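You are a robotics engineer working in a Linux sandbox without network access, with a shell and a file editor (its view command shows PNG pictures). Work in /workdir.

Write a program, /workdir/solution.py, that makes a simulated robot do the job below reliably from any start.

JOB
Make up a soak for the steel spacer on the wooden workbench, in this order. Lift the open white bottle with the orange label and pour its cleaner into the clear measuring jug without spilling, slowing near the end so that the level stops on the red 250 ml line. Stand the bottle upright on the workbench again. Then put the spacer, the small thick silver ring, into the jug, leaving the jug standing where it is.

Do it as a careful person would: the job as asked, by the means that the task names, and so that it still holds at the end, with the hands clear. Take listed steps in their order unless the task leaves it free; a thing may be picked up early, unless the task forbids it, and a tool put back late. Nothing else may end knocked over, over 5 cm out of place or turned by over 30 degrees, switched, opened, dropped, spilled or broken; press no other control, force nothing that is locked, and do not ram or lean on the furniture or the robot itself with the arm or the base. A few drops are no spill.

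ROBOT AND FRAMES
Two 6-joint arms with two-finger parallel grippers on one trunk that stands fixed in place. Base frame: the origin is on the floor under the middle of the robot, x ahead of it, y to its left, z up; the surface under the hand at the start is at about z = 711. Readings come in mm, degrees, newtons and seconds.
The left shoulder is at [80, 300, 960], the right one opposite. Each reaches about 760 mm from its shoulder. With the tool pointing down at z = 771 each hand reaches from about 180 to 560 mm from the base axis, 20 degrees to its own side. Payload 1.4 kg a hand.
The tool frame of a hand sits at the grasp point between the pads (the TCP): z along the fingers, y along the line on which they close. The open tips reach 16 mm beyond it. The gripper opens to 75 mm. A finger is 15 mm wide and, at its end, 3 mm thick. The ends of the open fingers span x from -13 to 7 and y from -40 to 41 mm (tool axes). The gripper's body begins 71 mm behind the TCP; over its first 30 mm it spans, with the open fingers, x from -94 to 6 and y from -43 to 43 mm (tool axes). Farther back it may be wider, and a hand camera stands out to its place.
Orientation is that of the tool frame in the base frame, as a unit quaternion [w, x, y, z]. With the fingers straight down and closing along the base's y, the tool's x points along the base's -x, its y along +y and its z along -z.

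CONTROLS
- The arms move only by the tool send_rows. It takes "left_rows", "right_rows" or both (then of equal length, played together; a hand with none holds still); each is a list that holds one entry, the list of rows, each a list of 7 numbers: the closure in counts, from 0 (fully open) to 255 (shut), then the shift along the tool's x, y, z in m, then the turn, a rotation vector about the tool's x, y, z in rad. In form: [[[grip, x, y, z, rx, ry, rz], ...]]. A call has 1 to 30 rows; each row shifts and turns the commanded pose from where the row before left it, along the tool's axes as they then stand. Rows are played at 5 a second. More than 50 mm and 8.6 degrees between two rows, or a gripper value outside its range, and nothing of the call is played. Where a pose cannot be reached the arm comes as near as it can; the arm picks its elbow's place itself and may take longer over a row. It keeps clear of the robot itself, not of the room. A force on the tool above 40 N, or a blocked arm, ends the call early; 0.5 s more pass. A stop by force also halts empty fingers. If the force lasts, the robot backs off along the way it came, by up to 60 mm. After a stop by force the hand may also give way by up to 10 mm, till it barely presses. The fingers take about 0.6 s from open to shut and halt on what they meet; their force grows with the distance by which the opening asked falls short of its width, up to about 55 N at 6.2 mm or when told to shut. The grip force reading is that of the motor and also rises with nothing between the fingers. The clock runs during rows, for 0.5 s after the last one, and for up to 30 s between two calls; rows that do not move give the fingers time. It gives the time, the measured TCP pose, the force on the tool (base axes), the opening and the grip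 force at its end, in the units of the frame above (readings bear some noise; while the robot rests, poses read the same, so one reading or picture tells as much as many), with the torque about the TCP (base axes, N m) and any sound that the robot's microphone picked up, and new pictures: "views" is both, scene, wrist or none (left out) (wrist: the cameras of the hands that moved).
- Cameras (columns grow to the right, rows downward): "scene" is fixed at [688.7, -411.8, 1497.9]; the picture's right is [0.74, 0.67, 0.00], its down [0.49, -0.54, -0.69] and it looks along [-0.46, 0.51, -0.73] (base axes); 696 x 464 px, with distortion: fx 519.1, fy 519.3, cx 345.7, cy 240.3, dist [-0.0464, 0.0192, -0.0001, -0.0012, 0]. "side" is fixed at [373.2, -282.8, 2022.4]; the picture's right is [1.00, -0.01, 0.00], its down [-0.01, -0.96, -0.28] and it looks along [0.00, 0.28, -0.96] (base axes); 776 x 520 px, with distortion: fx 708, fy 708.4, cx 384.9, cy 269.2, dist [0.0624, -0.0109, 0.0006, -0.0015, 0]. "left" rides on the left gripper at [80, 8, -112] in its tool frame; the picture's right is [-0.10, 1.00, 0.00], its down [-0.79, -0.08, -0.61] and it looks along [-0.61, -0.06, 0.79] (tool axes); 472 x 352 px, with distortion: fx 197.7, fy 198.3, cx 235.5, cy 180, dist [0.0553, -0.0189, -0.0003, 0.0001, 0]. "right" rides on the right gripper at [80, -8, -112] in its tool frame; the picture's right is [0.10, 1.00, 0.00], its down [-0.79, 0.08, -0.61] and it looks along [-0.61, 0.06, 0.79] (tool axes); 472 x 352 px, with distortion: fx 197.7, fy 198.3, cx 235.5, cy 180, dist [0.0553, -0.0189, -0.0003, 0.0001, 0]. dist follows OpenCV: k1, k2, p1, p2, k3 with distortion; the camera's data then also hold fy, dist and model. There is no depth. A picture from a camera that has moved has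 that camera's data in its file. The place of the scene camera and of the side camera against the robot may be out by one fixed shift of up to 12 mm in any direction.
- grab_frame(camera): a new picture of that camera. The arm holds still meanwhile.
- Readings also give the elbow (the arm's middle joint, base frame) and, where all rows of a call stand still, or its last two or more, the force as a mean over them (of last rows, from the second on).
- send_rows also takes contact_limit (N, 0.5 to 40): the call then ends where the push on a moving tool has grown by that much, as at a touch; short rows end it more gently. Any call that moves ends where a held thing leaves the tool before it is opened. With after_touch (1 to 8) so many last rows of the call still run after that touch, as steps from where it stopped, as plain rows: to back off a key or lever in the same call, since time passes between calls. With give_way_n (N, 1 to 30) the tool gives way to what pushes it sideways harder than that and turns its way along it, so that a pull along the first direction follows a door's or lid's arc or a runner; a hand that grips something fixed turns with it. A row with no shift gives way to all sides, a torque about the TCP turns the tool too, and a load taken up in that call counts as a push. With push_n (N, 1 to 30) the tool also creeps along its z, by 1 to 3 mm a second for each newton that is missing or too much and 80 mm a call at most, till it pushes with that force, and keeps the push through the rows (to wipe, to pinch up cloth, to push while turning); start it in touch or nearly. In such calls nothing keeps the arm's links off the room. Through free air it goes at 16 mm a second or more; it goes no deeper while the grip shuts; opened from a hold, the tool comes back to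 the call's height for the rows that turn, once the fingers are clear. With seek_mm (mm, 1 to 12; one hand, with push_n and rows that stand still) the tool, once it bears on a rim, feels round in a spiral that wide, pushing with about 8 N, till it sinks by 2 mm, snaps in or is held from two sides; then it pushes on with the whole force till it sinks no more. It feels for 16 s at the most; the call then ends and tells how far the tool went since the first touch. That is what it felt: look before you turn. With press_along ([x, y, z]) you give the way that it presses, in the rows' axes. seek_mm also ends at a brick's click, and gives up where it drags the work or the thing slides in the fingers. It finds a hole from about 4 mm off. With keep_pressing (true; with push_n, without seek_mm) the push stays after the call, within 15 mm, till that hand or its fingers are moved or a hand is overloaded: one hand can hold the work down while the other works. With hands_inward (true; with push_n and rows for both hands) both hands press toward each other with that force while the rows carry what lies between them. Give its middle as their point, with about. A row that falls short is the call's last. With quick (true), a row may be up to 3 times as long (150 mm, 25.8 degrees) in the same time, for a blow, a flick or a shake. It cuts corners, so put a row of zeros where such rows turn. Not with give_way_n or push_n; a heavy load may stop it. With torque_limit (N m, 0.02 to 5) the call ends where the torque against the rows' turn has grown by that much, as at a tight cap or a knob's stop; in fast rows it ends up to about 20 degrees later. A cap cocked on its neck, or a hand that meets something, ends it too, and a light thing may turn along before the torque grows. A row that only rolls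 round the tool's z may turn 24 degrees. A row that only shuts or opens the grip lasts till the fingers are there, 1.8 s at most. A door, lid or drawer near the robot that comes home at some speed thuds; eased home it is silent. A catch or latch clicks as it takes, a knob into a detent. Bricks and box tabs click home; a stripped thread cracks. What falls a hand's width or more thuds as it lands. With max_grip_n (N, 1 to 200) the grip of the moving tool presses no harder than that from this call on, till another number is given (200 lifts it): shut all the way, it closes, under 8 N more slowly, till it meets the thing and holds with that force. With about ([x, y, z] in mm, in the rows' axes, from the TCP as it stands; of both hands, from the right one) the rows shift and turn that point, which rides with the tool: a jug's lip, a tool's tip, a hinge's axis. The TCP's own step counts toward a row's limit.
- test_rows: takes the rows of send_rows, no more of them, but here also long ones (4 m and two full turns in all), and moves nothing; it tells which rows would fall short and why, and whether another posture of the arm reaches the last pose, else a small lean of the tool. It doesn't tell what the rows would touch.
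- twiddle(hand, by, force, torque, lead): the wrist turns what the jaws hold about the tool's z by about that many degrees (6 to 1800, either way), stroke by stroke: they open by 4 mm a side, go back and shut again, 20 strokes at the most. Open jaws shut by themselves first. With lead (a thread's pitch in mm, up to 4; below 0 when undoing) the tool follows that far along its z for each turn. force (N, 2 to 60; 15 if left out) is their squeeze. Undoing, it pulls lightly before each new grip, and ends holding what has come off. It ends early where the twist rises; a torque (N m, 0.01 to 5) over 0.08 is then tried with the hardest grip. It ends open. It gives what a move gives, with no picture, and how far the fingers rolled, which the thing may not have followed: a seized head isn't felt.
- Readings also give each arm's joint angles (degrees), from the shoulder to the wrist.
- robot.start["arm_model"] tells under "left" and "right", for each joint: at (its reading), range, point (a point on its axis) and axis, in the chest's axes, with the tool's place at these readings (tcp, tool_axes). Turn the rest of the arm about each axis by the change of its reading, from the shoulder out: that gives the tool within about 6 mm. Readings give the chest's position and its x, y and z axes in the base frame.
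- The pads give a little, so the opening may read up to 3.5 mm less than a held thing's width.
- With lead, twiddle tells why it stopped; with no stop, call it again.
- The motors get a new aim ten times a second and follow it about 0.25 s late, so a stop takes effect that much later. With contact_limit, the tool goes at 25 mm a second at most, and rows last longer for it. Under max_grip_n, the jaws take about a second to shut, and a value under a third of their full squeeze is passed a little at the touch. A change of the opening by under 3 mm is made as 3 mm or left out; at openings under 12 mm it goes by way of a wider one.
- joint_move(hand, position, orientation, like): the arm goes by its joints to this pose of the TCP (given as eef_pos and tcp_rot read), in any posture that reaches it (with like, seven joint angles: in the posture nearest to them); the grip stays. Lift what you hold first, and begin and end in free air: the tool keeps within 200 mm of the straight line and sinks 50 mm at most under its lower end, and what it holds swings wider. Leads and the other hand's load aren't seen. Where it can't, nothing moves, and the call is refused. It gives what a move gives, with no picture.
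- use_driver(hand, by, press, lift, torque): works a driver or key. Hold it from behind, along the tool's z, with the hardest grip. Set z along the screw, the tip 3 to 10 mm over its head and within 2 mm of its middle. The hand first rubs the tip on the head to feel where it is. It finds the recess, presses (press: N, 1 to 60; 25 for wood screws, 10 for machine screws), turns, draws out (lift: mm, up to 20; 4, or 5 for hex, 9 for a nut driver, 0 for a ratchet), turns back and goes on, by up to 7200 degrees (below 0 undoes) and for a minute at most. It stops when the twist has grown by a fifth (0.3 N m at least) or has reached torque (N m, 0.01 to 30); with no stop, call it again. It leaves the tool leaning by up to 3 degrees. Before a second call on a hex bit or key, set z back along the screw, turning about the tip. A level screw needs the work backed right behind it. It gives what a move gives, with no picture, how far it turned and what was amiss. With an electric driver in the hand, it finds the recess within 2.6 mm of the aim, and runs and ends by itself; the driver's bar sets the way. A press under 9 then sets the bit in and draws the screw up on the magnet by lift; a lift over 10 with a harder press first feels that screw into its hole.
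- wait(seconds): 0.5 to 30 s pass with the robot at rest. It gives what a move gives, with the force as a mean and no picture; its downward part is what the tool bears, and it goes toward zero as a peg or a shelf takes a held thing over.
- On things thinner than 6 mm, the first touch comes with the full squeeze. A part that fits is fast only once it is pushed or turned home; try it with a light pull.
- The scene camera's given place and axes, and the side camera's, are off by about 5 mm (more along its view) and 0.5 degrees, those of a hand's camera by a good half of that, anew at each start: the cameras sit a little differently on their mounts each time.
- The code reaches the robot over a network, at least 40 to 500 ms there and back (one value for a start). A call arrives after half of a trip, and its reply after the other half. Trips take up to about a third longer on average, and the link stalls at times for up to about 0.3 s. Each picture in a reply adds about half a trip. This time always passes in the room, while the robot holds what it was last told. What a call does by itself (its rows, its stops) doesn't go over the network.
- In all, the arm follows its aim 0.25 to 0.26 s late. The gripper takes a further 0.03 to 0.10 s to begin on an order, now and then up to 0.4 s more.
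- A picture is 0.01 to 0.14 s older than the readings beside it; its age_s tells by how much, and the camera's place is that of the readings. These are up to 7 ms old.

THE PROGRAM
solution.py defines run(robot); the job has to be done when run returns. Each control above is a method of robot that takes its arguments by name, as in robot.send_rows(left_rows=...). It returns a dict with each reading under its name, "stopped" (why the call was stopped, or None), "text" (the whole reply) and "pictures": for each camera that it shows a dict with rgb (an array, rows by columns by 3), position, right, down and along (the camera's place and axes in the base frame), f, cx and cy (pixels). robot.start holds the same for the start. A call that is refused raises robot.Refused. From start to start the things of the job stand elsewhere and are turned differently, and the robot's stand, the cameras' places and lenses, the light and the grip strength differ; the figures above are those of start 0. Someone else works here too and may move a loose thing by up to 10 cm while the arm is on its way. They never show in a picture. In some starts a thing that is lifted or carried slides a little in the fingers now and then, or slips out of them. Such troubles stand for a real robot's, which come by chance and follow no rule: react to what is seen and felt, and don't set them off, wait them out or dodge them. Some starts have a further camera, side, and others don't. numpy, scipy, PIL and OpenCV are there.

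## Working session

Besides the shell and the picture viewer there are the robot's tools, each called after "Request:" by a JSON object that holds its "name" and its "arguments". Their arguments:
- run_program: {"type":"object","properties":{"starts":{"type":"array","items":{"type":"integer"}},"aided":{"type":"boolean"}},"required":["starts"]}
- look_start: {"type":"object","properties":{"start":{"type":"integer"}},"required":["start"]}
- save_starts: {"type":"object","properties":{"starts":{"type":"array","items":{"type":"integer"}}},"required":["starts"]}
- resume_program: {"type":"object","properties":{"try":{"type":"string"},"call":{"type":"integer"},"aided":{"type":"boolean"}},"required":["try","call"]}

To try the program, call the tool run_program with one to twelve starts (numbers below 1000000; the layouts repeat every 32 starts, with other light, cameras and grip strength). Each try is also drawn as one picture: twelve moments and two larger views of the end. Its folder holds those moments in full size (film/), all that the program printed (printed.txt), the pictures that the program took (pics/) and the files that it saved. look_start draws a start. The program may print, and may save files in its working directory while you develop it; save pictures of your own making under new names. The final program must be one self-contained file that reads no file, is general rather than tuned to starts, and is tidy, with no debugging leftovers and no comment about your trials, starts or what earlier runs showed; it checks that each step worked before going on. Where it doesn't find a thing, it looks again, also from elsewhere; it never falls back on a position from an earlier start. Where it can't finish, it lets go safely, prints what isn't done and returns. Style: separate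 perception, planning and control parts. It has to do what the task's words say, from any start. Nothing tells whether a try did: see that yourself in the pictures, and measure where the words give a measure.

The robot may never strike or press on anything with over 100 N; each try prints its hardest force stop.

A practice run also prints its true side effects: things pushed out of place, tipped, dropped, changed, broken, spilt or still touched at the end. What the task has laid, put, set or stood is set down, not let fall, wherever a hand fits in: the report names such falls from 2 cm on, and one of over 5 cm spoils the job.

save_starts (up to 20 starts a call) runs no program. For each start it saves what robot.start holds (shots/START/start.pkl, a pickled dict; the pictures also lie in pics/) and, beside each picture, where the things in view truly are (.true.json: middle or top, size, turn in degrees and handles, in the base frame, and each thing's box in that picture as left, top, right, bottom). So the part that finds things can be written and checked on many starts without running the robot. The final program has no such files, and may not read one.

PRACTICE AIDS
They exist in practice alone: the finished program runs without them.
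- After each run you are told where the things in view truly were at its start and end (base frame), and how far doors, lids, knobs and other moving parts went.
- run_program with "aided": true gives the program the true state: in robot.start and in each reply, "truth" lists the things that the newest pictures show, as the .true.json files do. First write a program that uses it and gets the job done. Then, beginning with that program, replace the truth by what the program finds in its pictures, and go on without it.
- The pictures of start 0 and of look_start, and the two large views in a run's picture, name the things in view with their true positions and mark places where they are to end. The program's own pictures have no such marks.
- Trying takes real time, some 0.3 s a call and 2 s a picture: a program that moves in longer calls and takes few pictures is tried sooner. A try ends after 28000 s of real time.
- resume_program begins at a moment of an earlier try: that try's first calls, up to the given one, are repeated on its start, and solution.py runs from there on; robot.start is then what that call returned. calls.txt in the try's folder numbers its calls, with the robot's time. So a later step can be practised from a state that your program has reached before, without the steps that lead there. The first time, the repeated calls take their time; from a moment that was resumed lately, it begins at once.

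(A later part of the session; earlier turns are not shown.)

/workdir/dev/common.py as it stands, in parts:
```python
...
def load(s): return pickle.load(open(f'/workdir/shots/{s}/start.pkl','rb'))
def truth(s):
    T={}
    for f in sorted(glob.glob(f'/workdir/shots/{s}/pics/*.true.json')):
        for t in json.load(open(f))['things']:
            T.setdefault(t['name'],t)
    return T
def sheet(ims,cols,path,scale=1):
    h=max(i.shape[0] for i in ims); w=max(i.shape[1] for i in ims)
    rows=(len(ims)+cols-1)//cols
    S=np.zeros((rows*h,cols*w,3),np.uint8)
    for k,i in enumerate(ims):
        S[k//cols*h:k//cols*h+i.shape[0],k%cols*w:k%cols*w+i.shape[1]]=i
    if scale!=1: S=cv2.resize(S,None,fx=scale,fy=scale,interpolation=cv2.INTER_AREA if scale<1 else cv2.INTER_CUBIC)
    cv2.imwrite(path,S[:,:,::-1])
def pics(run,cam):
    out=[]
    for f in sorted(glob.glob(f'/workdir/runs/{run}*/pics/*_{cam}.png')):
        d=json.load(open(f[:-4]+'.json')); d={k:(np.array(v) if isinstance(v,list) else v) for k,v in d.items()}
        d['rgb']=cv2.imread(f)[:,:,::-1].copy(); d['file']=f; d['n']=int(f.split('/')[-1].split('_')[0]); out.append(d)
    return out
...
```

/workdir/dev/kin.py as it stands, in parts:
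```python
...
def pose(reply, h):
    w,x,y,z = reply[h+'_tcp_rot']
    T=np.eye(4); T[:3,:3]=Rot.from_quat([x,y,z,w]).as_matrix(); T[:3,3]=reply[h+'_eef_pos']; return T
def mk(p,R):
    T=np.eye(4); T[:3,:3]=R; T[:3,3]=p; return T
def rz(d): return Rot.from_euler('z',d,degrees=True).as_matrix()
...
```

View /workdir/v/a.png

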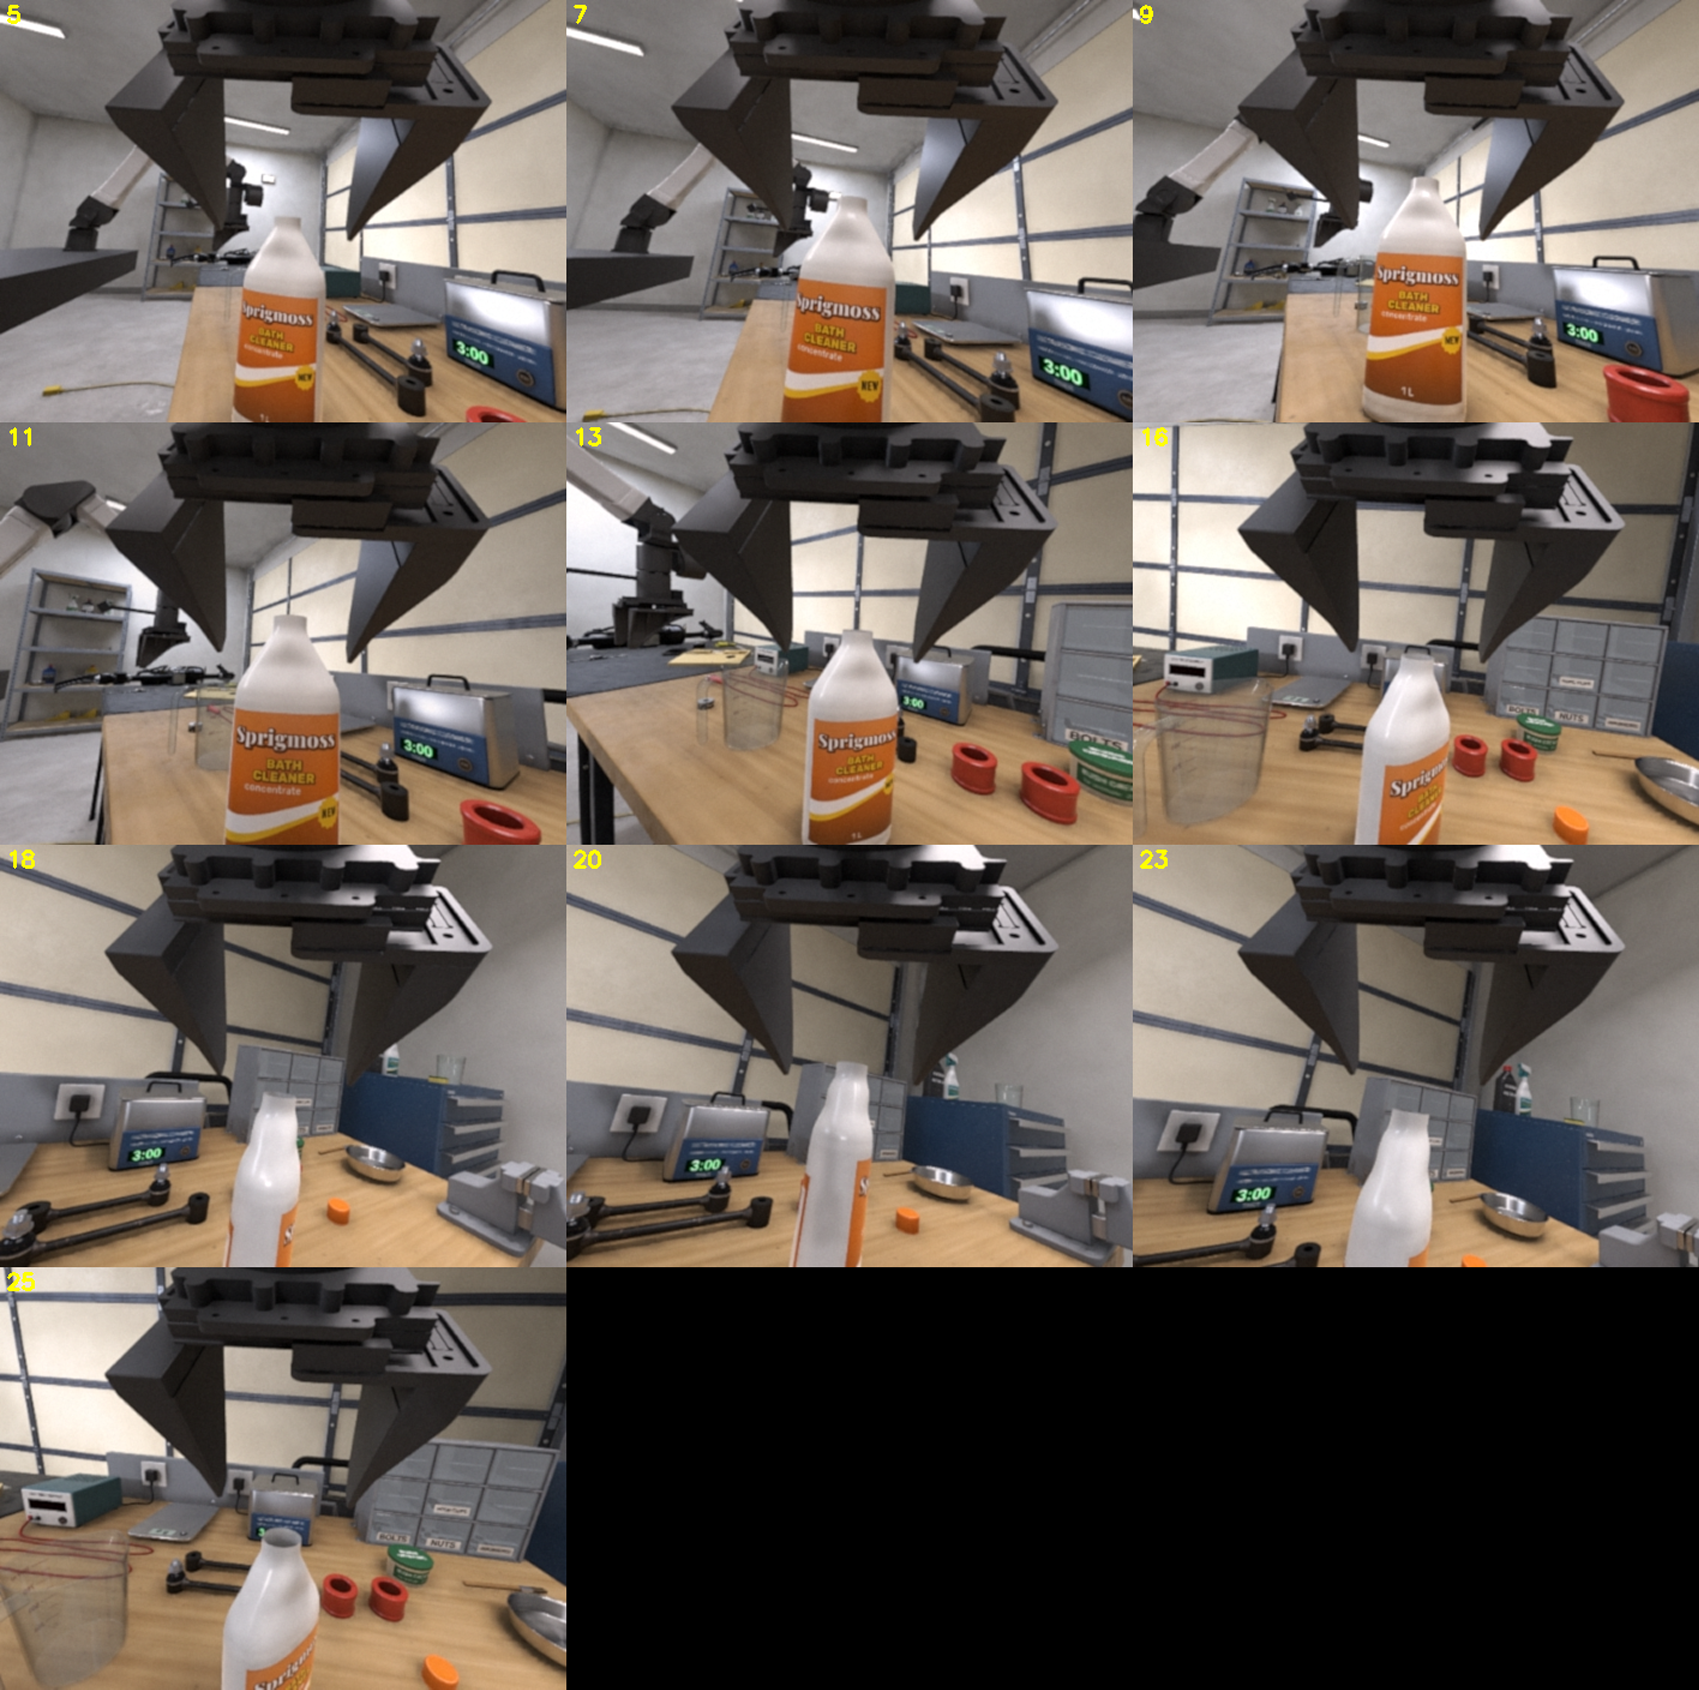

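View /workdir/v/b.png

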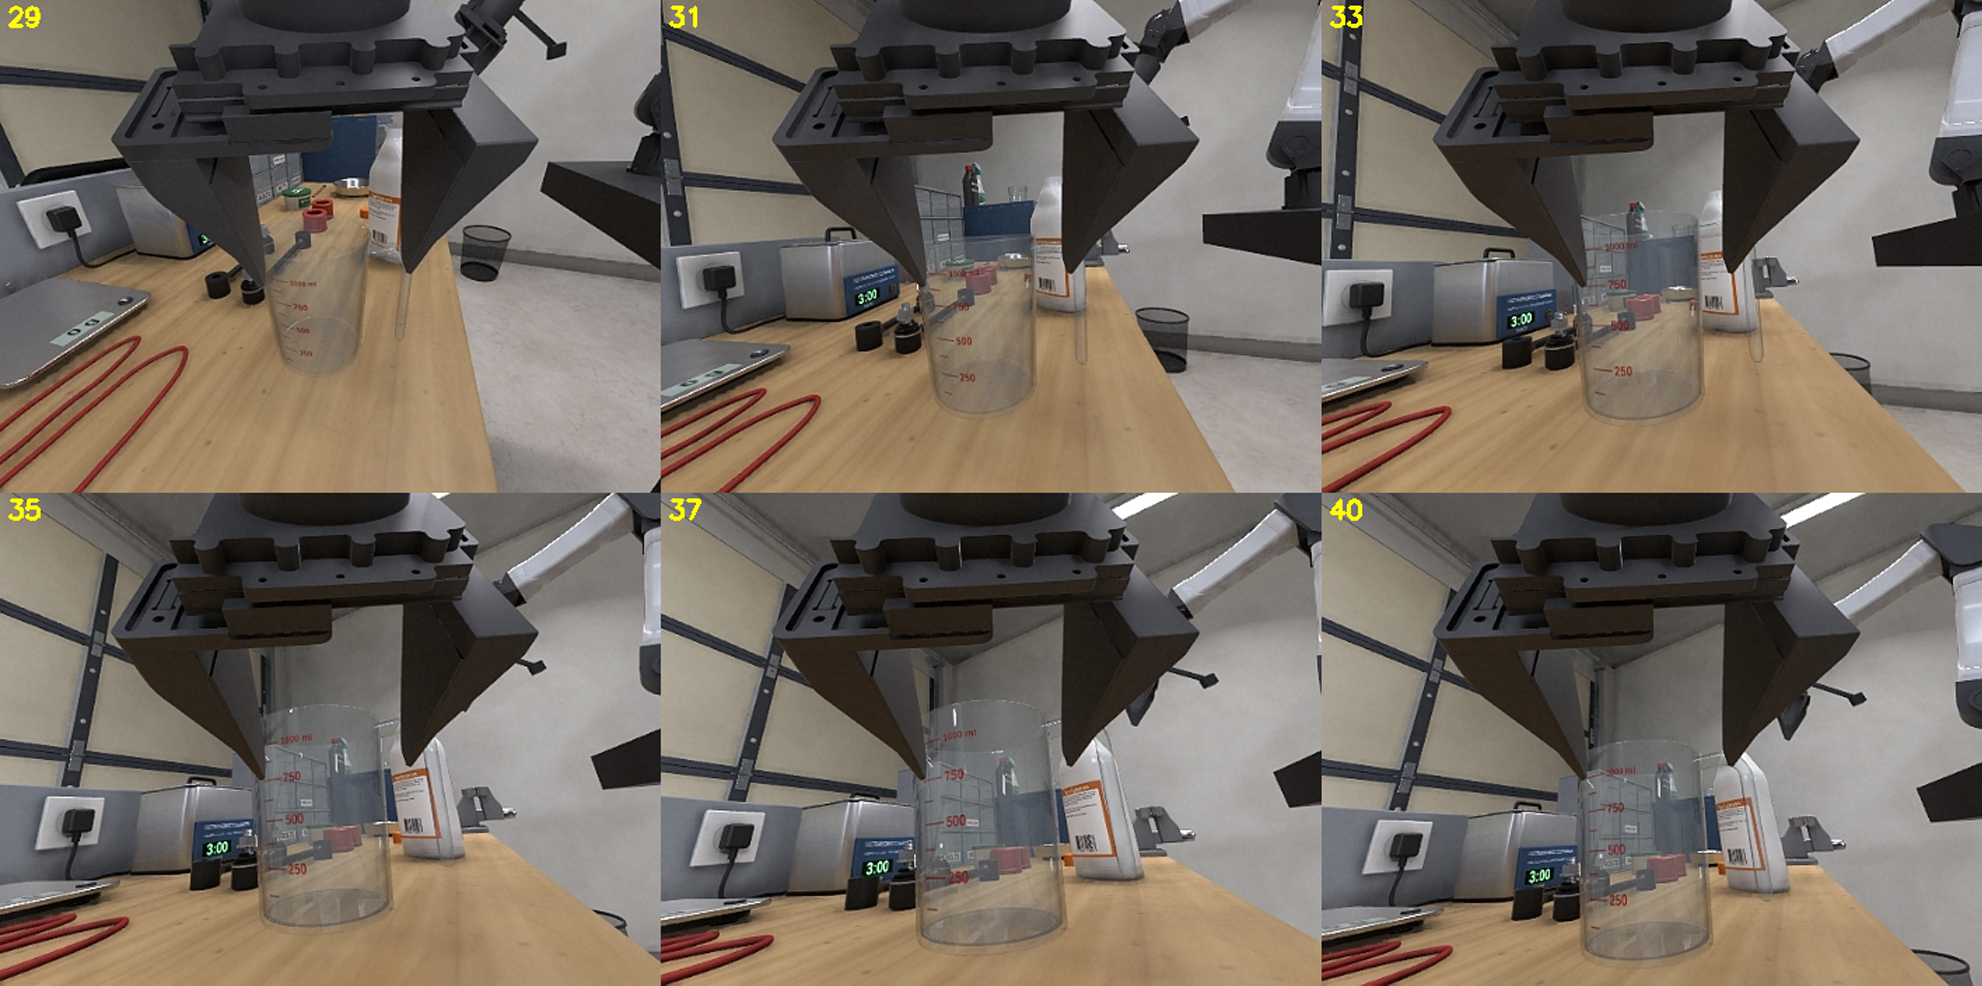

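```bash
cd /workdir/dev; cat > vis0.py <<'E'
import numpy as np, cv2
from scipy.spatial.transform import Rotation as Rot
from kin import mk, rz
class Cam:
    def __init__(s,p):
        s.rgb=p['rgb']; s.h,s.w=s.rgb.shape[:2]
        U,_,Vt=np.linalg.svd(np.stack([p['right'],p['down'],p['along']],1))
        s.pose=mk(p['position'],U@Vt); s.f=np.array([p['f'],p['fy']]); s.c=np.array([p['cx'],p['cy']]); s.dist=np.array(p['dist'])
        s.log=np.log(cv2.GaussianBlur(s.rgb.astype(np.float32),(0,0),0.7)+12)
    def px(s,P):
        z=np.maximum(P[...,2],5); x=np.clip(P[...,0]/z,-1.8,1.8); y=np.clip(P[...,1]/z,-1.8,1.8); r=x*x+y*y
        k1,k2,p1,p2,k3=s.dist; rr=np.minimum(r,2.6); g=1+rr*(k1+rr*(k2+rr*k3))
        return np.stack([x*g+2*p1*x*y+p2*(r+2*x*x), y*g+p1*(r+2*y*y)+2*p2*x*y],-1)*s.f+s.c
    def sample(s,img,uv):
        uv=uv.astype(np.float32)
        return cv2.remap(img,uv[...,0],uv[...,1],cv2.INTER_LINEAR,borderMode=cv2.BORDER_REPLICATE)
def ap(T,P): return P@T[:3,:3].T+T[:3,3]
def tw(v): return mk(v[:3],Rot.from_rotvec(np.radians(v[3:])).as_matrix())
inv=np.linalg.inv
ZS=np.array([0,3,8,20,80,150,165,175,185,195,205,215,224,230,236,248.])
A0=np.array([44,48,50,50,50,50,50,48,43,37,31,25,20,18,17.5,17.5]);B0=np.array([25,29,31,31,31,31,31,30,27,24,22,21,19,18,17.5,17.5])
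SH0=np.r_[A0,B0,2.6,2.0,20,150,40,20,140,40]
def surf(sh,z,th):
    n=len(ZS);a=np.interp(z,ZS,sh[:n]);b=np.interp(z,ZS,sh[n:2*n]);e=np.interp(z,[170,228],sh[2*n:2*n+2])
    c,s=np.cos(th),np.sin(th); r=(np.abs(c)**e+np.abs(s)**e)**(-1/e)
    return np.stack([a*r*c,b*r*s,z+0*c],-1)
def normal(sh,z,th):
    N=np.cross(surf(sh,z,th+.01)-surf(sh,z,th-.01),surf(sh,z+1,th)-surf(sh,z-1,th)); return N/np.linalg.norm(N,axis=-1,keepdims=True)
def features(sh,cam,T):
    "returns fn(sh)->points, outward 3d dirs, kind"
    eye=inv(T)[:3,3]; z,th=np.meshgrid(np.r_[0,1.5,3,5,np.arange(8,249,4.)],np.linspace(0,2*np.pi,73),indexing='ij')
    P=surf(sh,z,th);N=normal(sh,z,th);f=((P-eye)*N).sum(-1)
    i,j=np.nonzero(f[:,:-1]*f[:,1:]<0);t=f[i,j]/(f[i,j]-f[i,j+1]); Z=[z[i,j]];TH=[th[i,j]+t*(th[0,1])]
    i,j=np.nonzero(f[:-1]*f[1:]<0);t=f[i,j]/(f[i,j]-f[i+1,j]); Z.append(z[i,j]+t*(z[i+1,j]-z[i,j]));TH.append(th[i,j])
    Z=np.concatenate(Z);TH=np.concatenate(TH);D=normal(sh,Z,TH)
    ring=np.linspace(0,2*np.pi,36,endpoint=False)
    for zz,sg in((0,-1),(248,1)):
        p=surf(sh,zz+0*ring,ring);tn=surf(sh,zz+0*ring,ring+.01)-p;d=np.cross(tn,p-eye);d/=np.linalg.norm(d,axis=-1,keepdims=True)
        d*=np.sign((d*(p-[0,0,zz-sg*10])).sum(-1))[:,None]
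        Z=np.r_[Z,zz+0*ring];TH=np.r_[TH,ring];D=np.r_[D,d]
    uv=cam.px(ap(T,P));mask=np.zeros((cam.h,cam.w),np.uint8)
    for k in range(len(uv)-1): cv2.fillConvexPoly(mask,cv2.convexHull((uv[k:k+2].reshape(-1,2)*8).astype(np.int32)),1,shift=3)
    p=surf(sh,Z,TH);u=cam.px(ap(T,p));n=cam.px(ap(T,p+D))-u;n/=np.linalg.norm(n,axis=-1,keepdims=True)
    keep=cam.sample(mask.astype(np.float32),(u+2.5*n)[None])[0]<0.3
    Z,TH,D=Z[keep],TH[keep],D[keep];ns=len(Z)
    def lab(sh):
        o=[];dd=[]
        for k,c in((0,-np.pi/2),(1,np.pi/2)):
            z0,z1,w=sh[-6+3*k:][:3];w=np.radians(w*1.3);s=np.linspace(-.9,.9,14);v=np.linspace(.03,.97,24)
            for zz,tt,dz,dt in((z0+0*s,c+w*s,-1,0),(z1+0*s,c+w*s,1,0),(z0+(z1-z0)*v,c-w+0*v,0,-.02),(z0+(z1-z0)*v,c+w+0*v,0,.02)):
                o.append(np.stack([zz,tt],1));dd.append(np.stack([zz+dz,tt+dt],1))
        return np.concatenate(o),np.concatenate(dd)
    o,dd=lab(sh);p=surf(sh,*o.T);v=p-eye;v/=np.linalg.norm(v,axis=-1,keepdims=True);vis=(normal(sh,*o.T)*v).sum(-1)<-0.3
    d=(surf(sh,*dd.T)-p);tn=np.cross(normal(sh,*o.T),d);d2=np.cross(tn,v);d2*=np.sign((d2*d).sum(-1))[:,None];d2/=np.linalg.norm(d2,axis=-1,keepdims=True)
    D=np.r_[D,d2[vis]];kind=np.r_[np.zeros(ns,int),np.ones(vis.sum(),int)]
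    return (lambda s:np.r_[surf(s,Z,TH),surf(s,*lab(s)[0][vis].T)]),D,kind
def measure(cam,T,P,D,kind,R):
    u=cam.px(ap(T,P));n=cam.px(ap(T,P+D*.2))-u;n/=np.linalg.norm(n,axis=-1,keepdims=True)+1e-9
    t=np.arange(-R-3,R+3.1,.5);S=cam.sample(cam.log,u[:,None]+n[:,None]*t[None,:,None])
    G=S[:,4:-8]-S[:,8:-4]; ins=S[:,:-12]; out=S[:,12:]; t=t[6:-6]
    warm=lambda c:c[...,0]-c[...,2]
    white=lambda c:np.exp(-(np.maximum(warm(c)-.25,0)/.15)**2)*np.clip((c.mean(-1)-4.2)/.4,0,1)
    orange=lambda c:np.clip((warm(c)-.7)/.3,0,1)
    s=np.where(kind[:,None]==0,np.linalg.norm(G,axis=-1)*np.maximum(white(ins),orange(ins)*(1-white(out)*.5)),np.maximum(warm(G),0)*white(out))
    w=s/(s+.25)*np.exp(-.5*(t/(R*.6))**2);pk=(s>=np.roll(s,1,1))&(s>=np.roll(s,-1,1));pk[:,[0,-1]]=False
    k=np.clip((w*pk).argmax(1),1,len(t)-2);i=np.arange(len(u));a,b,c=s[i,k-1],s[i,k],s[i,k+1]
    off=t[k]+.5*np.clip(.5*(a-c)/np.minimum(a-2*b+c,-1e-6),-1,1)
    wt=(b/(b+.15))*(b>.04)*pk[i,k]*(u[:,0]>3)*(u[:,0]<cam.w-4)*(u[:,1]>3)*(u[:,1]<cam.h-4)
    return u+n*off[:,None],n,wt
def fit(cam,Two,sh,sig,radii,x=None):
    x=np.zeros(6) if x is None else x.copy()
    TT=lambda x:inv(cam.pose@tw(x))@Two
    for R in radii:
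        fn,D,kind=features(sh,cam,TT(x));P=fn(sh);q,n,w=measure(cam,TT(x),P,D,kind,R)
        res=lambda x:((cam.px(ap(TT(x),P))-q)*n).sum(-1)
        for it in range(4):
            r=res(x);J=np.stack([(res(x+e*.01)-r)/.01 for e in np.eye(6)],1);W=w/(1+(r/max(R*.25,.7))**2)**2/ max(R*.3,1)**2
            x=x-np.linalg.solve(J.T@(J*W[:,None])+np.diag(1/sig**2),J.T@(W*r)+x/sig**2)
    r=res(x)
    return x,(fn,q,n,w,kind),(w*(abs(r)<1)).sum()/max(len(w),1)
def overlay(cam,T,P,scale=3,size=None,col=(0,255,0)):
    im=cv2.resize(cam.rgb,None,fx=scale,fy=scale,interpolation=cv2.INTER_CUBIC);u=(cam.px(ap(T,P))+.5)*scale-.5
    for p in u: cv2.circle(im,(int(round(p[0])),int(round(p[1]))),1,col,-1)
    if size: im=cv2.getRectSubPix(im,size,tuple(np.clip((u.min(0)+u.max(0))/2,0,[im.shape[1],im.shape[0]])))
    return im
E
cat > fitshape.py <<'E'
from common import *; from vis0 import *
np.set_printoptions(precision=1,suppress=True,linewidth=200)
V=[]
def Tb(s):
    b=truth(s)['bath cleaner bottle']; return mk([b['centre'][0],b['centre'][1],711],rz(b['yaw']))
for p in pics('004','right')[1:]: V.append([Cam(p),Tb(31),np.array([6,6,6,3,3,3.]),None])
for s in [0,2,4,8,10,12]: V.append([Cam(load(s)['pictures']['right']),Tb(s),np.array([6,6,6,3,3,3.]),None])
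for s in [1,2,3,4,7,12,13,15,17,20,21,24,29]: V.append([Cam(load(s)['pictures']['scene']),Tb(s),np.array([8,8,10,.5,.5,.5]),None])
sh=SH0.copy()
for v in V:
    best=max((fit(v[0],v[1],sh,v[2],[14,10,6,4,3,2],np.r_[0,0,0,a,b,0]*v[2]) for a in(-1.,0,1) for b in(-1.,0,1)),key=lambda r:r[2]); v[3]=best[0]
m=len(sh);n=len(ZS)
for it in range(8):
    H=np.zeros((m,m));g=np.zeros(m)
    for v in V:
        cam,T,sig,x=v;x,(fn,q,nn,w,kind),sc=fit(cam,T,sh,sig,[8,6] if it<3 else [4,3],x);v[3]=x
        res=lambda x,s:((cam.px(ap(inv(cam.pose@tw(x))@T,fn(s)))-q)*nn).sum(-1)
        r=res(x,sh);Jx=np.stack([(res(x+e*.01,sh)-r)/.01 for e in np.eye(6)],1);Js=np.stack([(res(x,sh+e*.01)-r)/.01 for e in np.eye(m)],1)
        W=w/(1+(r/(4 if it<3 else 1.2))**2)**2;A=Jx.T@(Jx*W[:,None])+np.diag(1/sig**2);B=Jx.T@(Js*W[:,None])
        H+=Js.T@(Js*W[:,None])-B.T@np.linalg.solve(A,B);g+=Js.T@(W*r)-B.T@np.linalg.solve(A,Jx.T@(W*r)+x/sig**2)
    H+=np.eye(m)*.5
    for k in(4,n+4): H[k,k]+=1e4
    sh=sh-np.linalg.solve(H,g)
print(np.stack([ZS,sh[:n],sh[n:2*n]]),sh[2*n:].round(2).tolist());np.save('sh.npy',sh)
ims=[]
for v in V:
    cam,T,sig,x=v;x,(fn,*_),sc=fit(cam,T,sh,sig,[3,2],x);print(x,round(sc,2))
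    ims.append(overlay(cam,inv(cam.pose@tw(x))@T,fn(sh),2 if cam.w<500 else 3,(300,450)))
sheet(ims[:24],8,'../v/a.png',0.85)
E
time python3 fitshape.py
```

```text
[[  0.    3.    8.   20.   80.  150.  165.  175.  185.  195.  205.  215.  224.  230.  236.  248. ]
 [ 46.6  47.7  49.3  49.2  50.   50.8  51.1  48.5  43.2  37.3  31.5  25.6  20.3  18.4  18.1  15.7]
 [ 27.5  28.9  31.7  30.5  31.   31.4  31.4  29.1  26.2  24.   22.7  21.8  19.4  18.1  18.7  14.3]] [2.64, 1.77, 24.93, 151.83, 45.0, 26.67, 133.02, 39.04]
[-0.4 -0.3  1.8 -2.3 -0.8  1.2] 0.39
[-0.8  0.1  1.4 -3.1 -0.8  1. ] 0.32
[-1.4  1.5 -0.7 -1.4 -0.2  1.2] 0.42
[-1.   0.3 -2.1 -0.6  0.1  1.9] 0.31
[  2.8   4.5 -15.    0.6   0.5   1.7] 0.35
[-3.3 -1.6 -0.2  1.1  0.5 -1.7] 0.49
[-0.8  1.5 -1.   0.7 -0.5 -2.8] 0.33
[ 4.6 -0.5  6.  -1.7 -1.7 -3.6] 0.34
[ 0.4 -5.1  8.1  4.   2.4 -5.5] 0.23
[-1.1  1.9 -0.8  1.5  0.4 -1.4] 0.42
[ -3.    0.9 -12.7  -0.7  -0.4  -1.3] 0.42
[-11.    5.9 -12.7  -1.    2.2  -1.1] 0.41
[ -6.6   7.1 -10.5   0.4   0.5  -1.6] 0.47
[  0.1   0.7 -12.1   0.2  -0.9   1.1] 0.46
[ 1.   2.5 -8.  -2.1 -1.8  2.1] 0.45
[-0.4  0.3 -1.5  0.4 -1.1 -0.3] 0.4
[  6.7  -9.8 -12.3   0.1   0.3  -0.1] 0.61
[  2.5  -8.2 -10.6  -0.   -0.1  -0.2] 0.5
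[ -3.1  -5.5 -28.5  -0.2  -0.4  -0.2] 0.48
[ 10.3  -2.6 -16.   -0.3   0.2   0.3] 0.47
[  1.4  -6.6 -28.8  -0.3  -0.   -0.1] 0.39
[  1.2  -0.3 -13.3  -0.5   0.2  -0.2] 0.46
[  4.8  -2.9 -15.1  -0.5   0.2  -0. ] 0.47
[  3.3  -2.3 -16.4   0.2   0.2  -0.2] 0.44
[  2.4  -2.7 -21.1  -0.2  -0.    0.1] 0.37
[ 10.2  -8.9 -21.4  -0.1   0.2   0.2] 0.39
[ -2.9  -1.5 -15.8   0.2  -0.3  -0.2] 0.48
[  8.6  -8.3 -28.1  -0.1   0.2   0.3] 0.52
[  1.4   4.  -15.9  -0.4   0.1  -0.3] 0.18
real	0m25.677s
user	0m25.379s
sys	0m0.284s
```

View /workdir/v/a.png

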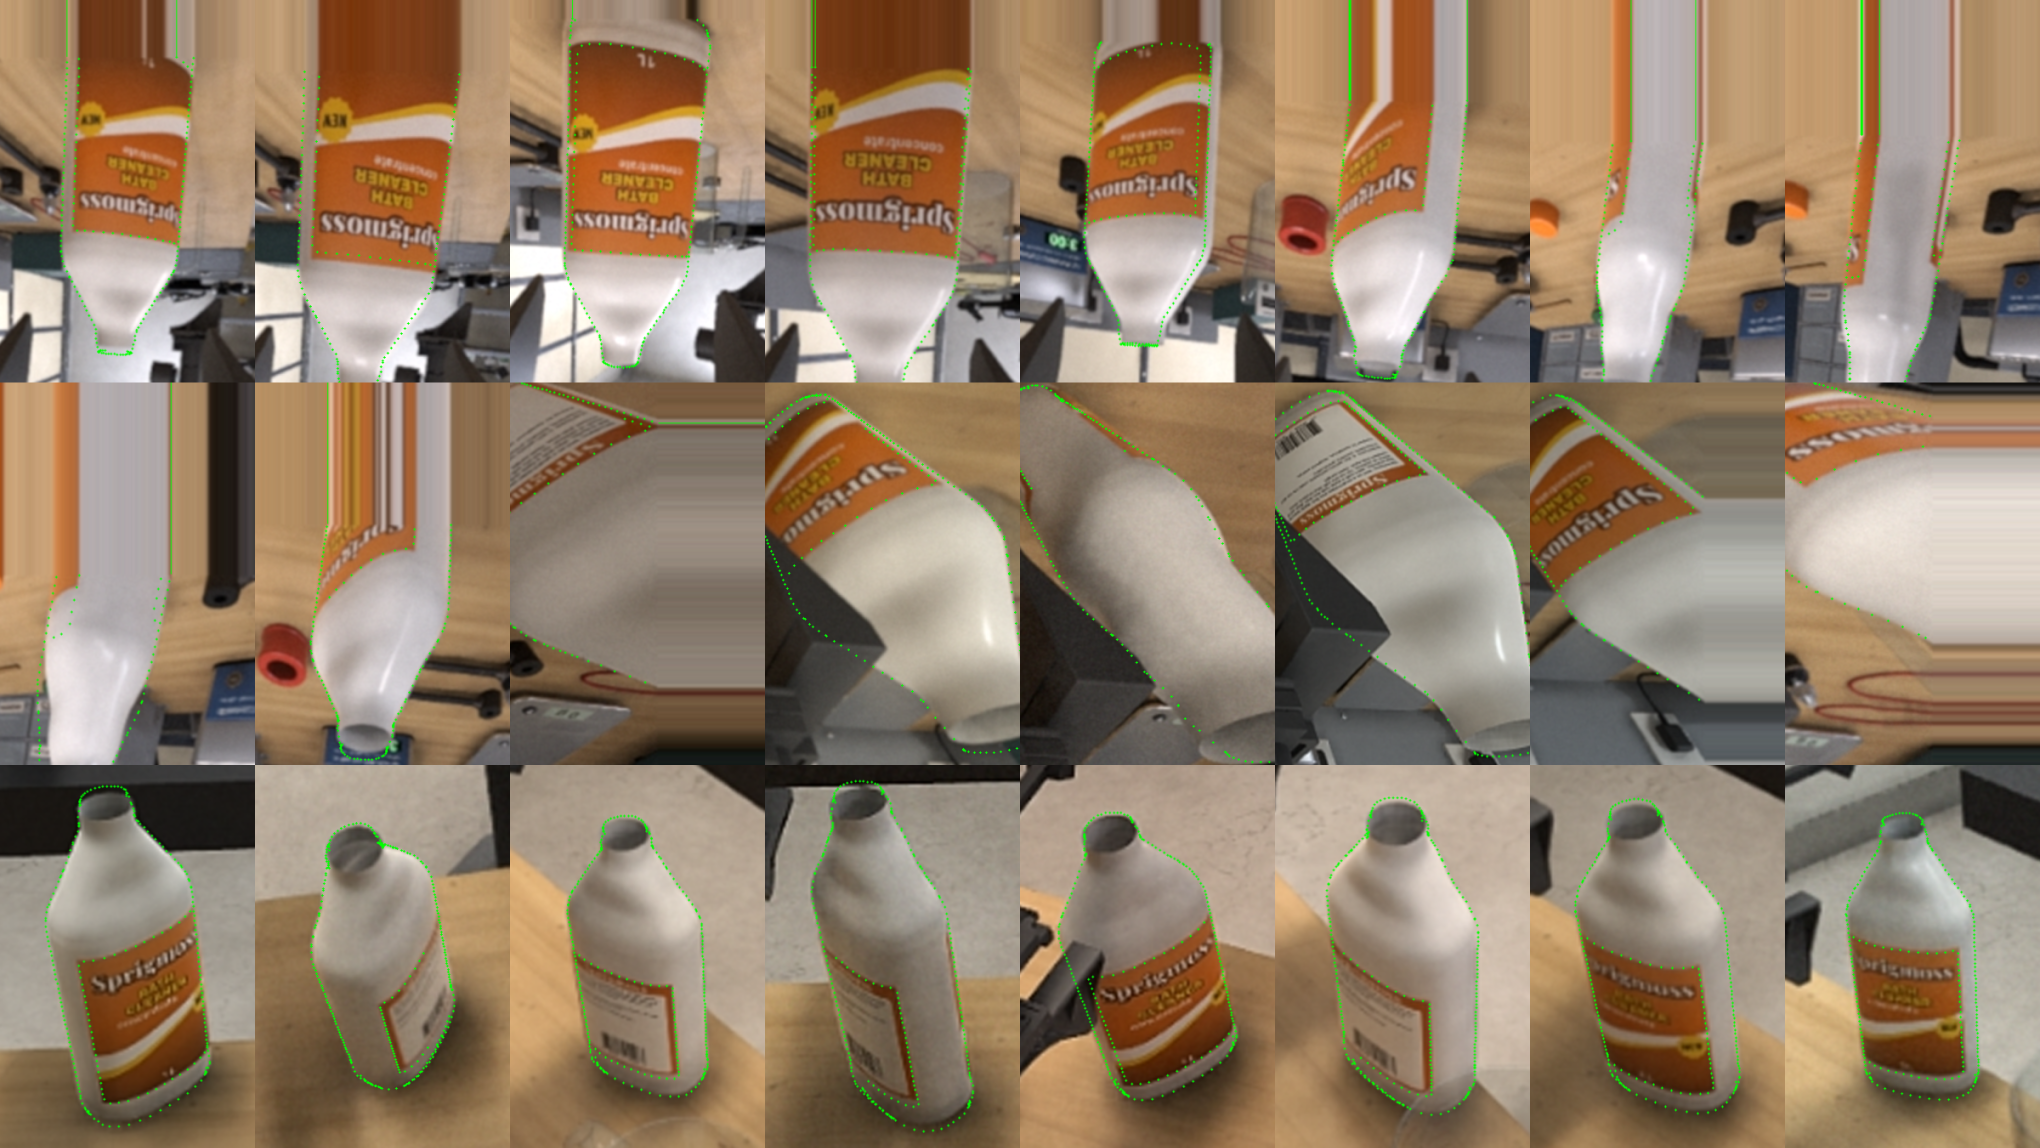

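```bash
cd /workdir/dev; python3 - <<'E'
s=open('vis0.py').read()
s=s.replace("ZS=np.array([0,3,8,20,80,150,165,175,185,195,205,215,224,230,236,248.])","ZS=np.array([0,3,8,20,80,150,160,170,180,190,200,210,220,228,234,248.])")
s=s.replace("A0=np.array([44,48,50,50,50,50,50,48,43,37,31,25,20,18,17.5,17.5]);B0=np.array([25,29,31,31,31,31,31,30,27,24,22,21,19,18,17.5,17.5])","A0=np.array([44,48,50,50,50,50,50,49,45,39,33,27,22,18,17,17]);B0=np.array([25,29,31,31,31,31,31,30,27,24,22,21,20,18,17,17])")
s=s.replace("2.6,2.0,20,150,40,20,140,40]","2.6,2.0,18,150,45,18,130,39]")
s=s.replace("Z,TH,D=Z[keep],TH[keep],D[keep];ns=len(Z)","keep|=(Z==248)&(eye[2]>255)\n    Z,TH,D=Z[keep],TH[keep],D[keep];ns=len(Z)")
s=s.replace("d*=np.sign((d*(p-[0,0,zz-sg*10])).sum(-1))[:,None]","d*=np.sign((d*(p-[0,0,zz-(0 if zz and eye[2]>255 else sg*10)])).sum(-1))[:,None]")
s=s.replace("kind=np.r_[np.zeros(ns,int),","kind=np.r_[np.where((Z==248)&(eye[2]>255),2,0),")
s=s.replace("    w=s/(s+.25)","    s=np.where(kind[:,None]==2,np.linalg.norm(G,axis=-1)*np.exp(-(np.maximum(warm(ins)-.25,0)/.15)**2),s)\n    w=s/(s+.25)")
s=s.replace("np.clip((c.mean(-1)-4.2)/.4,0,1)","np.clip((c.mean(-1)-4.0)/.4,0,1)")
open('vis0.py','w').write(s)
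s=open('fitshape.py').read()
s=s.replace("np.array([8,8,10,.5,.5,.5])","np.array([7,7,7,.5,.5,.5])").replace("for it in range(8)","for it in range(12)")
s=s.replace("    for k in(4,n+4): H[k,k]+=1e4\n","""    for k in(3,4,5,n+3,n+4,n+5,2*n+1): H[k,k]+=1e6
    for i,j in((n-1,n-2),(2*n-1,2*n-2),(n-1,2*n-1)):
        e=np.zeros(m);e[i]=1;e[j]=-1;H+=1e4*np.outer(e,e);g+=1e4*e*(e@sh)
""")
s=s.replace("sheet(ims[:24],8,'../v/a.png',0.85)","sheet([ims[i] for i in (2,4,6,7,9,12,16,17,18,19,21,22)],6,'../v/a.png',1)")
open('fitshape.py','w').write(s)
E
python3 fitshape.py
```

```text
[[  0.    3.    8.   20.   80.  150.  160.  170.  180.  190.  200.  210.  220.  228.  234.  248. ]
 [ 47.7  48.7  50.1  50.   50.   50.   49.7  46.9  41.3  35.1  29.5  23.1  17.9  17.   16.2  16.2]
 [ 28.6  30.6  31.5  31.   31.   31.   31.3  28.7  25.5  23.6  22.2  21.3  17.9  17.6  16.2  16.2]] [2.6, 2.0, 23.7, 146.06, 44.63, 24.39, 127.37, 38.95]
[ 0.9 -1.3  6.  -1.1 -1.   1.2] 0.4
[ 2.1 -3.9  4.4 -1.5 -1.3  1.2] 0.35
[-0.9 -4.1  8.6 -1.  -0.1  1.9] 0.41
[ 0.8 -2.7  1.7  0.4 -0.1  1.6] 0.32
[ 1.4 -3.2  5.8  1.8  0.2  1.1] 0.51
[-5.4 -2.8  5.6  2.6  1.1 -1.6] 0.46
[-1.2  2.   4.   1.9 -0.3 -2.9] 0.34
[ 0.7  0.3 -0.4  1.9 -0.4 -2.9] 0.33
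[-0.1 -2.7  2.9  4.4  2.1 -5.5] 0.25
[-3.5 -2.6  4.1  2.   1.1 -1.5] 0.4
[ -7.8  -6.3 -12.   -2.3   0.6  -1.8] 0.4
[-5.9  2.1 -4.5 -0.9  1.7 -0.8] 0.42
[-3.3  4.6 -5.6  0.4 -0.1 -1.7] 0.41
[ 2.9  0.7  0.3  0.7 -0.4  0.6] 0.45
[ 6.2  2.3 14.1 -0.9 -2.  -0. ] 0.31
[ 0.5 -4.1  1.8 -0.  -1.2 -0.2] 0.39
[ 3.3 -3.7  1.3  0.2  0.3 -0.2] 0.61
[ 1.7 -1.6  3.2  0.1 -0.2 -0.3] 0.47
[ -5.4  -1.5 -10.9  -0.1  -0.3  -0.2] 0.48
[ 6.1  0.3 -6.7 -0.5  0.4  0.3] 0.46
[ -2.1  -1.7 -10.2  -0.1  -0.   -0.2] 0.36
[-0.3  3.5 -0.5 -0.4  0.2 -0.2] 0.43
[ 2.1 -0.6 -3.6 -0.6  0.2  0. ] 0.48
[ 2.4 -2.1 -9.1 -0.   0.2 -0.1] 0.46
[ 1.3  2.3 -5.1 -0.1 -0.   0.1] 0.37
[ 7.5 -5.  -6.2 -0.1  0.2 -0.1] 0.44
[-2.3 -1.2 -7.2 -0.1 -0.3 -0.1] 0.53
[ 6.1 -3.1 -6.2  0.1  0.3  0.2] 0.45
[ 0.2  7.2 -3.8 -0.6  0.1 -0.4] 0.25
```

View /workdir/v/a.png

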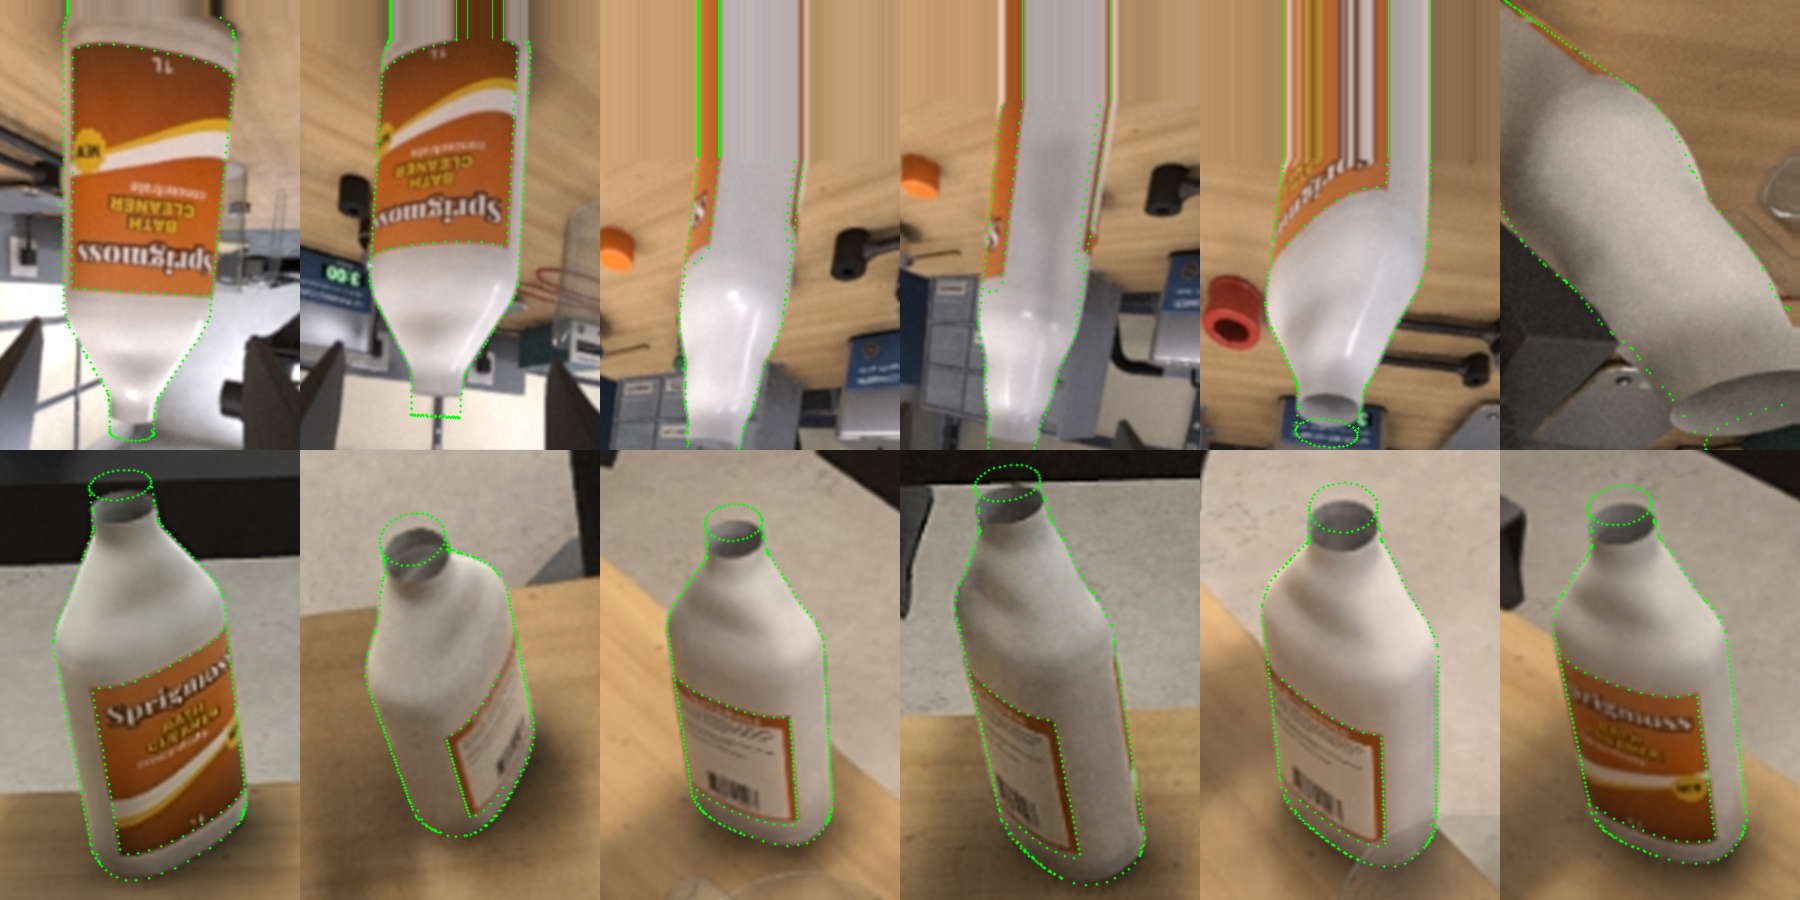

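```bash
cd /workdir/dev; python3 - <<'E'
s=open('vis0.py').read()
s=s.replace("return np.stack([a*r*c,b*r*s,z+0*c],-1)","return np.stack([a*r*c,b*r*s,np.where(z>228,228+(z-228)/20*(sh[2*n+2]-228),z)+0*c],-1)")
s=s.replace("2.6,2.0,18,150,45,18,130,39]","2.6,2.0,236,23,146,45,23,127,39]")
s=s.replace("50,50,50,50,50,49,45,39,33,27,22,18,17,17]","50,50,50,50,50,47,41,35,29.5,23,18,17,16.5,16.5]").replace("31,31,31,31,31,30,27,24,22,21,20,18,17,17]","31,31,31,31,31,29,25.5,23.5,22,21,18,17,16.5,16.5]")
s=s.replace("eye[2]>255","eye[2]>243")
open('vis0.py','w').write(s)
E
python3 fitshape.py
```

```text
[[  0.    3.    8.   20.   80.  150.  160.  170.  180.  190.  200.  210.  220.  228.  234.  248. ]
 [ 49.8  50.2  49.8  50.   50.   50.   48.2  43.3  37.2  31.3  25.2  19.   16.3  16.5  16.6  16.6]
 [ 31.5  31.4  30.9  31.   31.   31.   30.3  27.3  24.1  22.9  22.2  19.6  16.5  17.2  16.6  16.6]] [2.6, 2.0, 229.13, 18.42, 140.61, 44.64, 20.23, 122.11, 39.36]
[ 0.9 -5.   7.4 -0.6 -0.9  1.3] 0.45
[ 1.6 -5.1  4.8 -0.4 -1.2  1.5] 0.39
[-0.2 -8.4  8.7 -0.7 -0.1  1.9] 0.52
[ 1.  -5.2  3.4  1.3 -0.1  1.7] 0.34
[ 1.5 -7.9  7.7  2.1  0.3  1.1] 0.6
[-5.4 -6.3  7.7  3.1  1.2 -1.6] 0.5
[-2.5 -6.8 11.   1.1  0.1 -3.1] 0.42
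[ 2.9 -5.7 12.7  1.2 -0.7 -4. ] 0.48
[ -0.2 -10.7   8.1   0.4   0.4  -3.2] 0.36
[-1.3 -6.8  8.   2.7  0.9 -1.7] 0.48
[-1.2 -8.5 -2.7 -1.9 -0.3 -1.9] 0.38
[-2.3 -1.6 -0.2 -0.6  0.9 -0.3] 0.46
[-0.8  6.3 -1.6  1.6 -0.6 -2.2] 0.39
[ 5.4 -2.5  6.1  0.9 -0.5  0.9] 0.5
[ 4.7  1.7  6.3 -1.4 -1.6  1.5] 0.5
[-0.  -6.9  5.6 -0.  -1.1 -0.4] 0.34
[ 1.9 -0.3  9.6  0.   0.4 -0.1] 0.7
[ 1.1 -0.8  5.9 -0.1 -0.1 -0.2] 0.62
[-4.   4.2 -3.  -0.  -0.4 -0.2] 0.6
[ 8.6  4.1 -2.6 -0.6  0.2  0.4] 0.57
[-3.4  4.1  0.1 -0.  -0.  -0.3] 0.48
[ 1.6  8.4  4.5 -0.3  0.1 -0.2] 0.56
[ 3.1  5.7  4.  -0.5  0.1  0.1] 0.61
[ 3.4  1.5 -0.2 -0.1  0.1  0.1] 0.55
[ 0.9  4.1 -2.7 -0.2  0.   0.1] 0.53
[ 6.  -1.1  2.3 -0.1  0.2  0.2] 0.47
[-1.7  0.7 -1.7 -0.2 -0.4  0.1] 0.64
[6.5 2.4 2.9 0.2 0.3 0.3] 0.54
[  4.3   4.8 -15.   -0.9   0.   -0.1] 0.43
```

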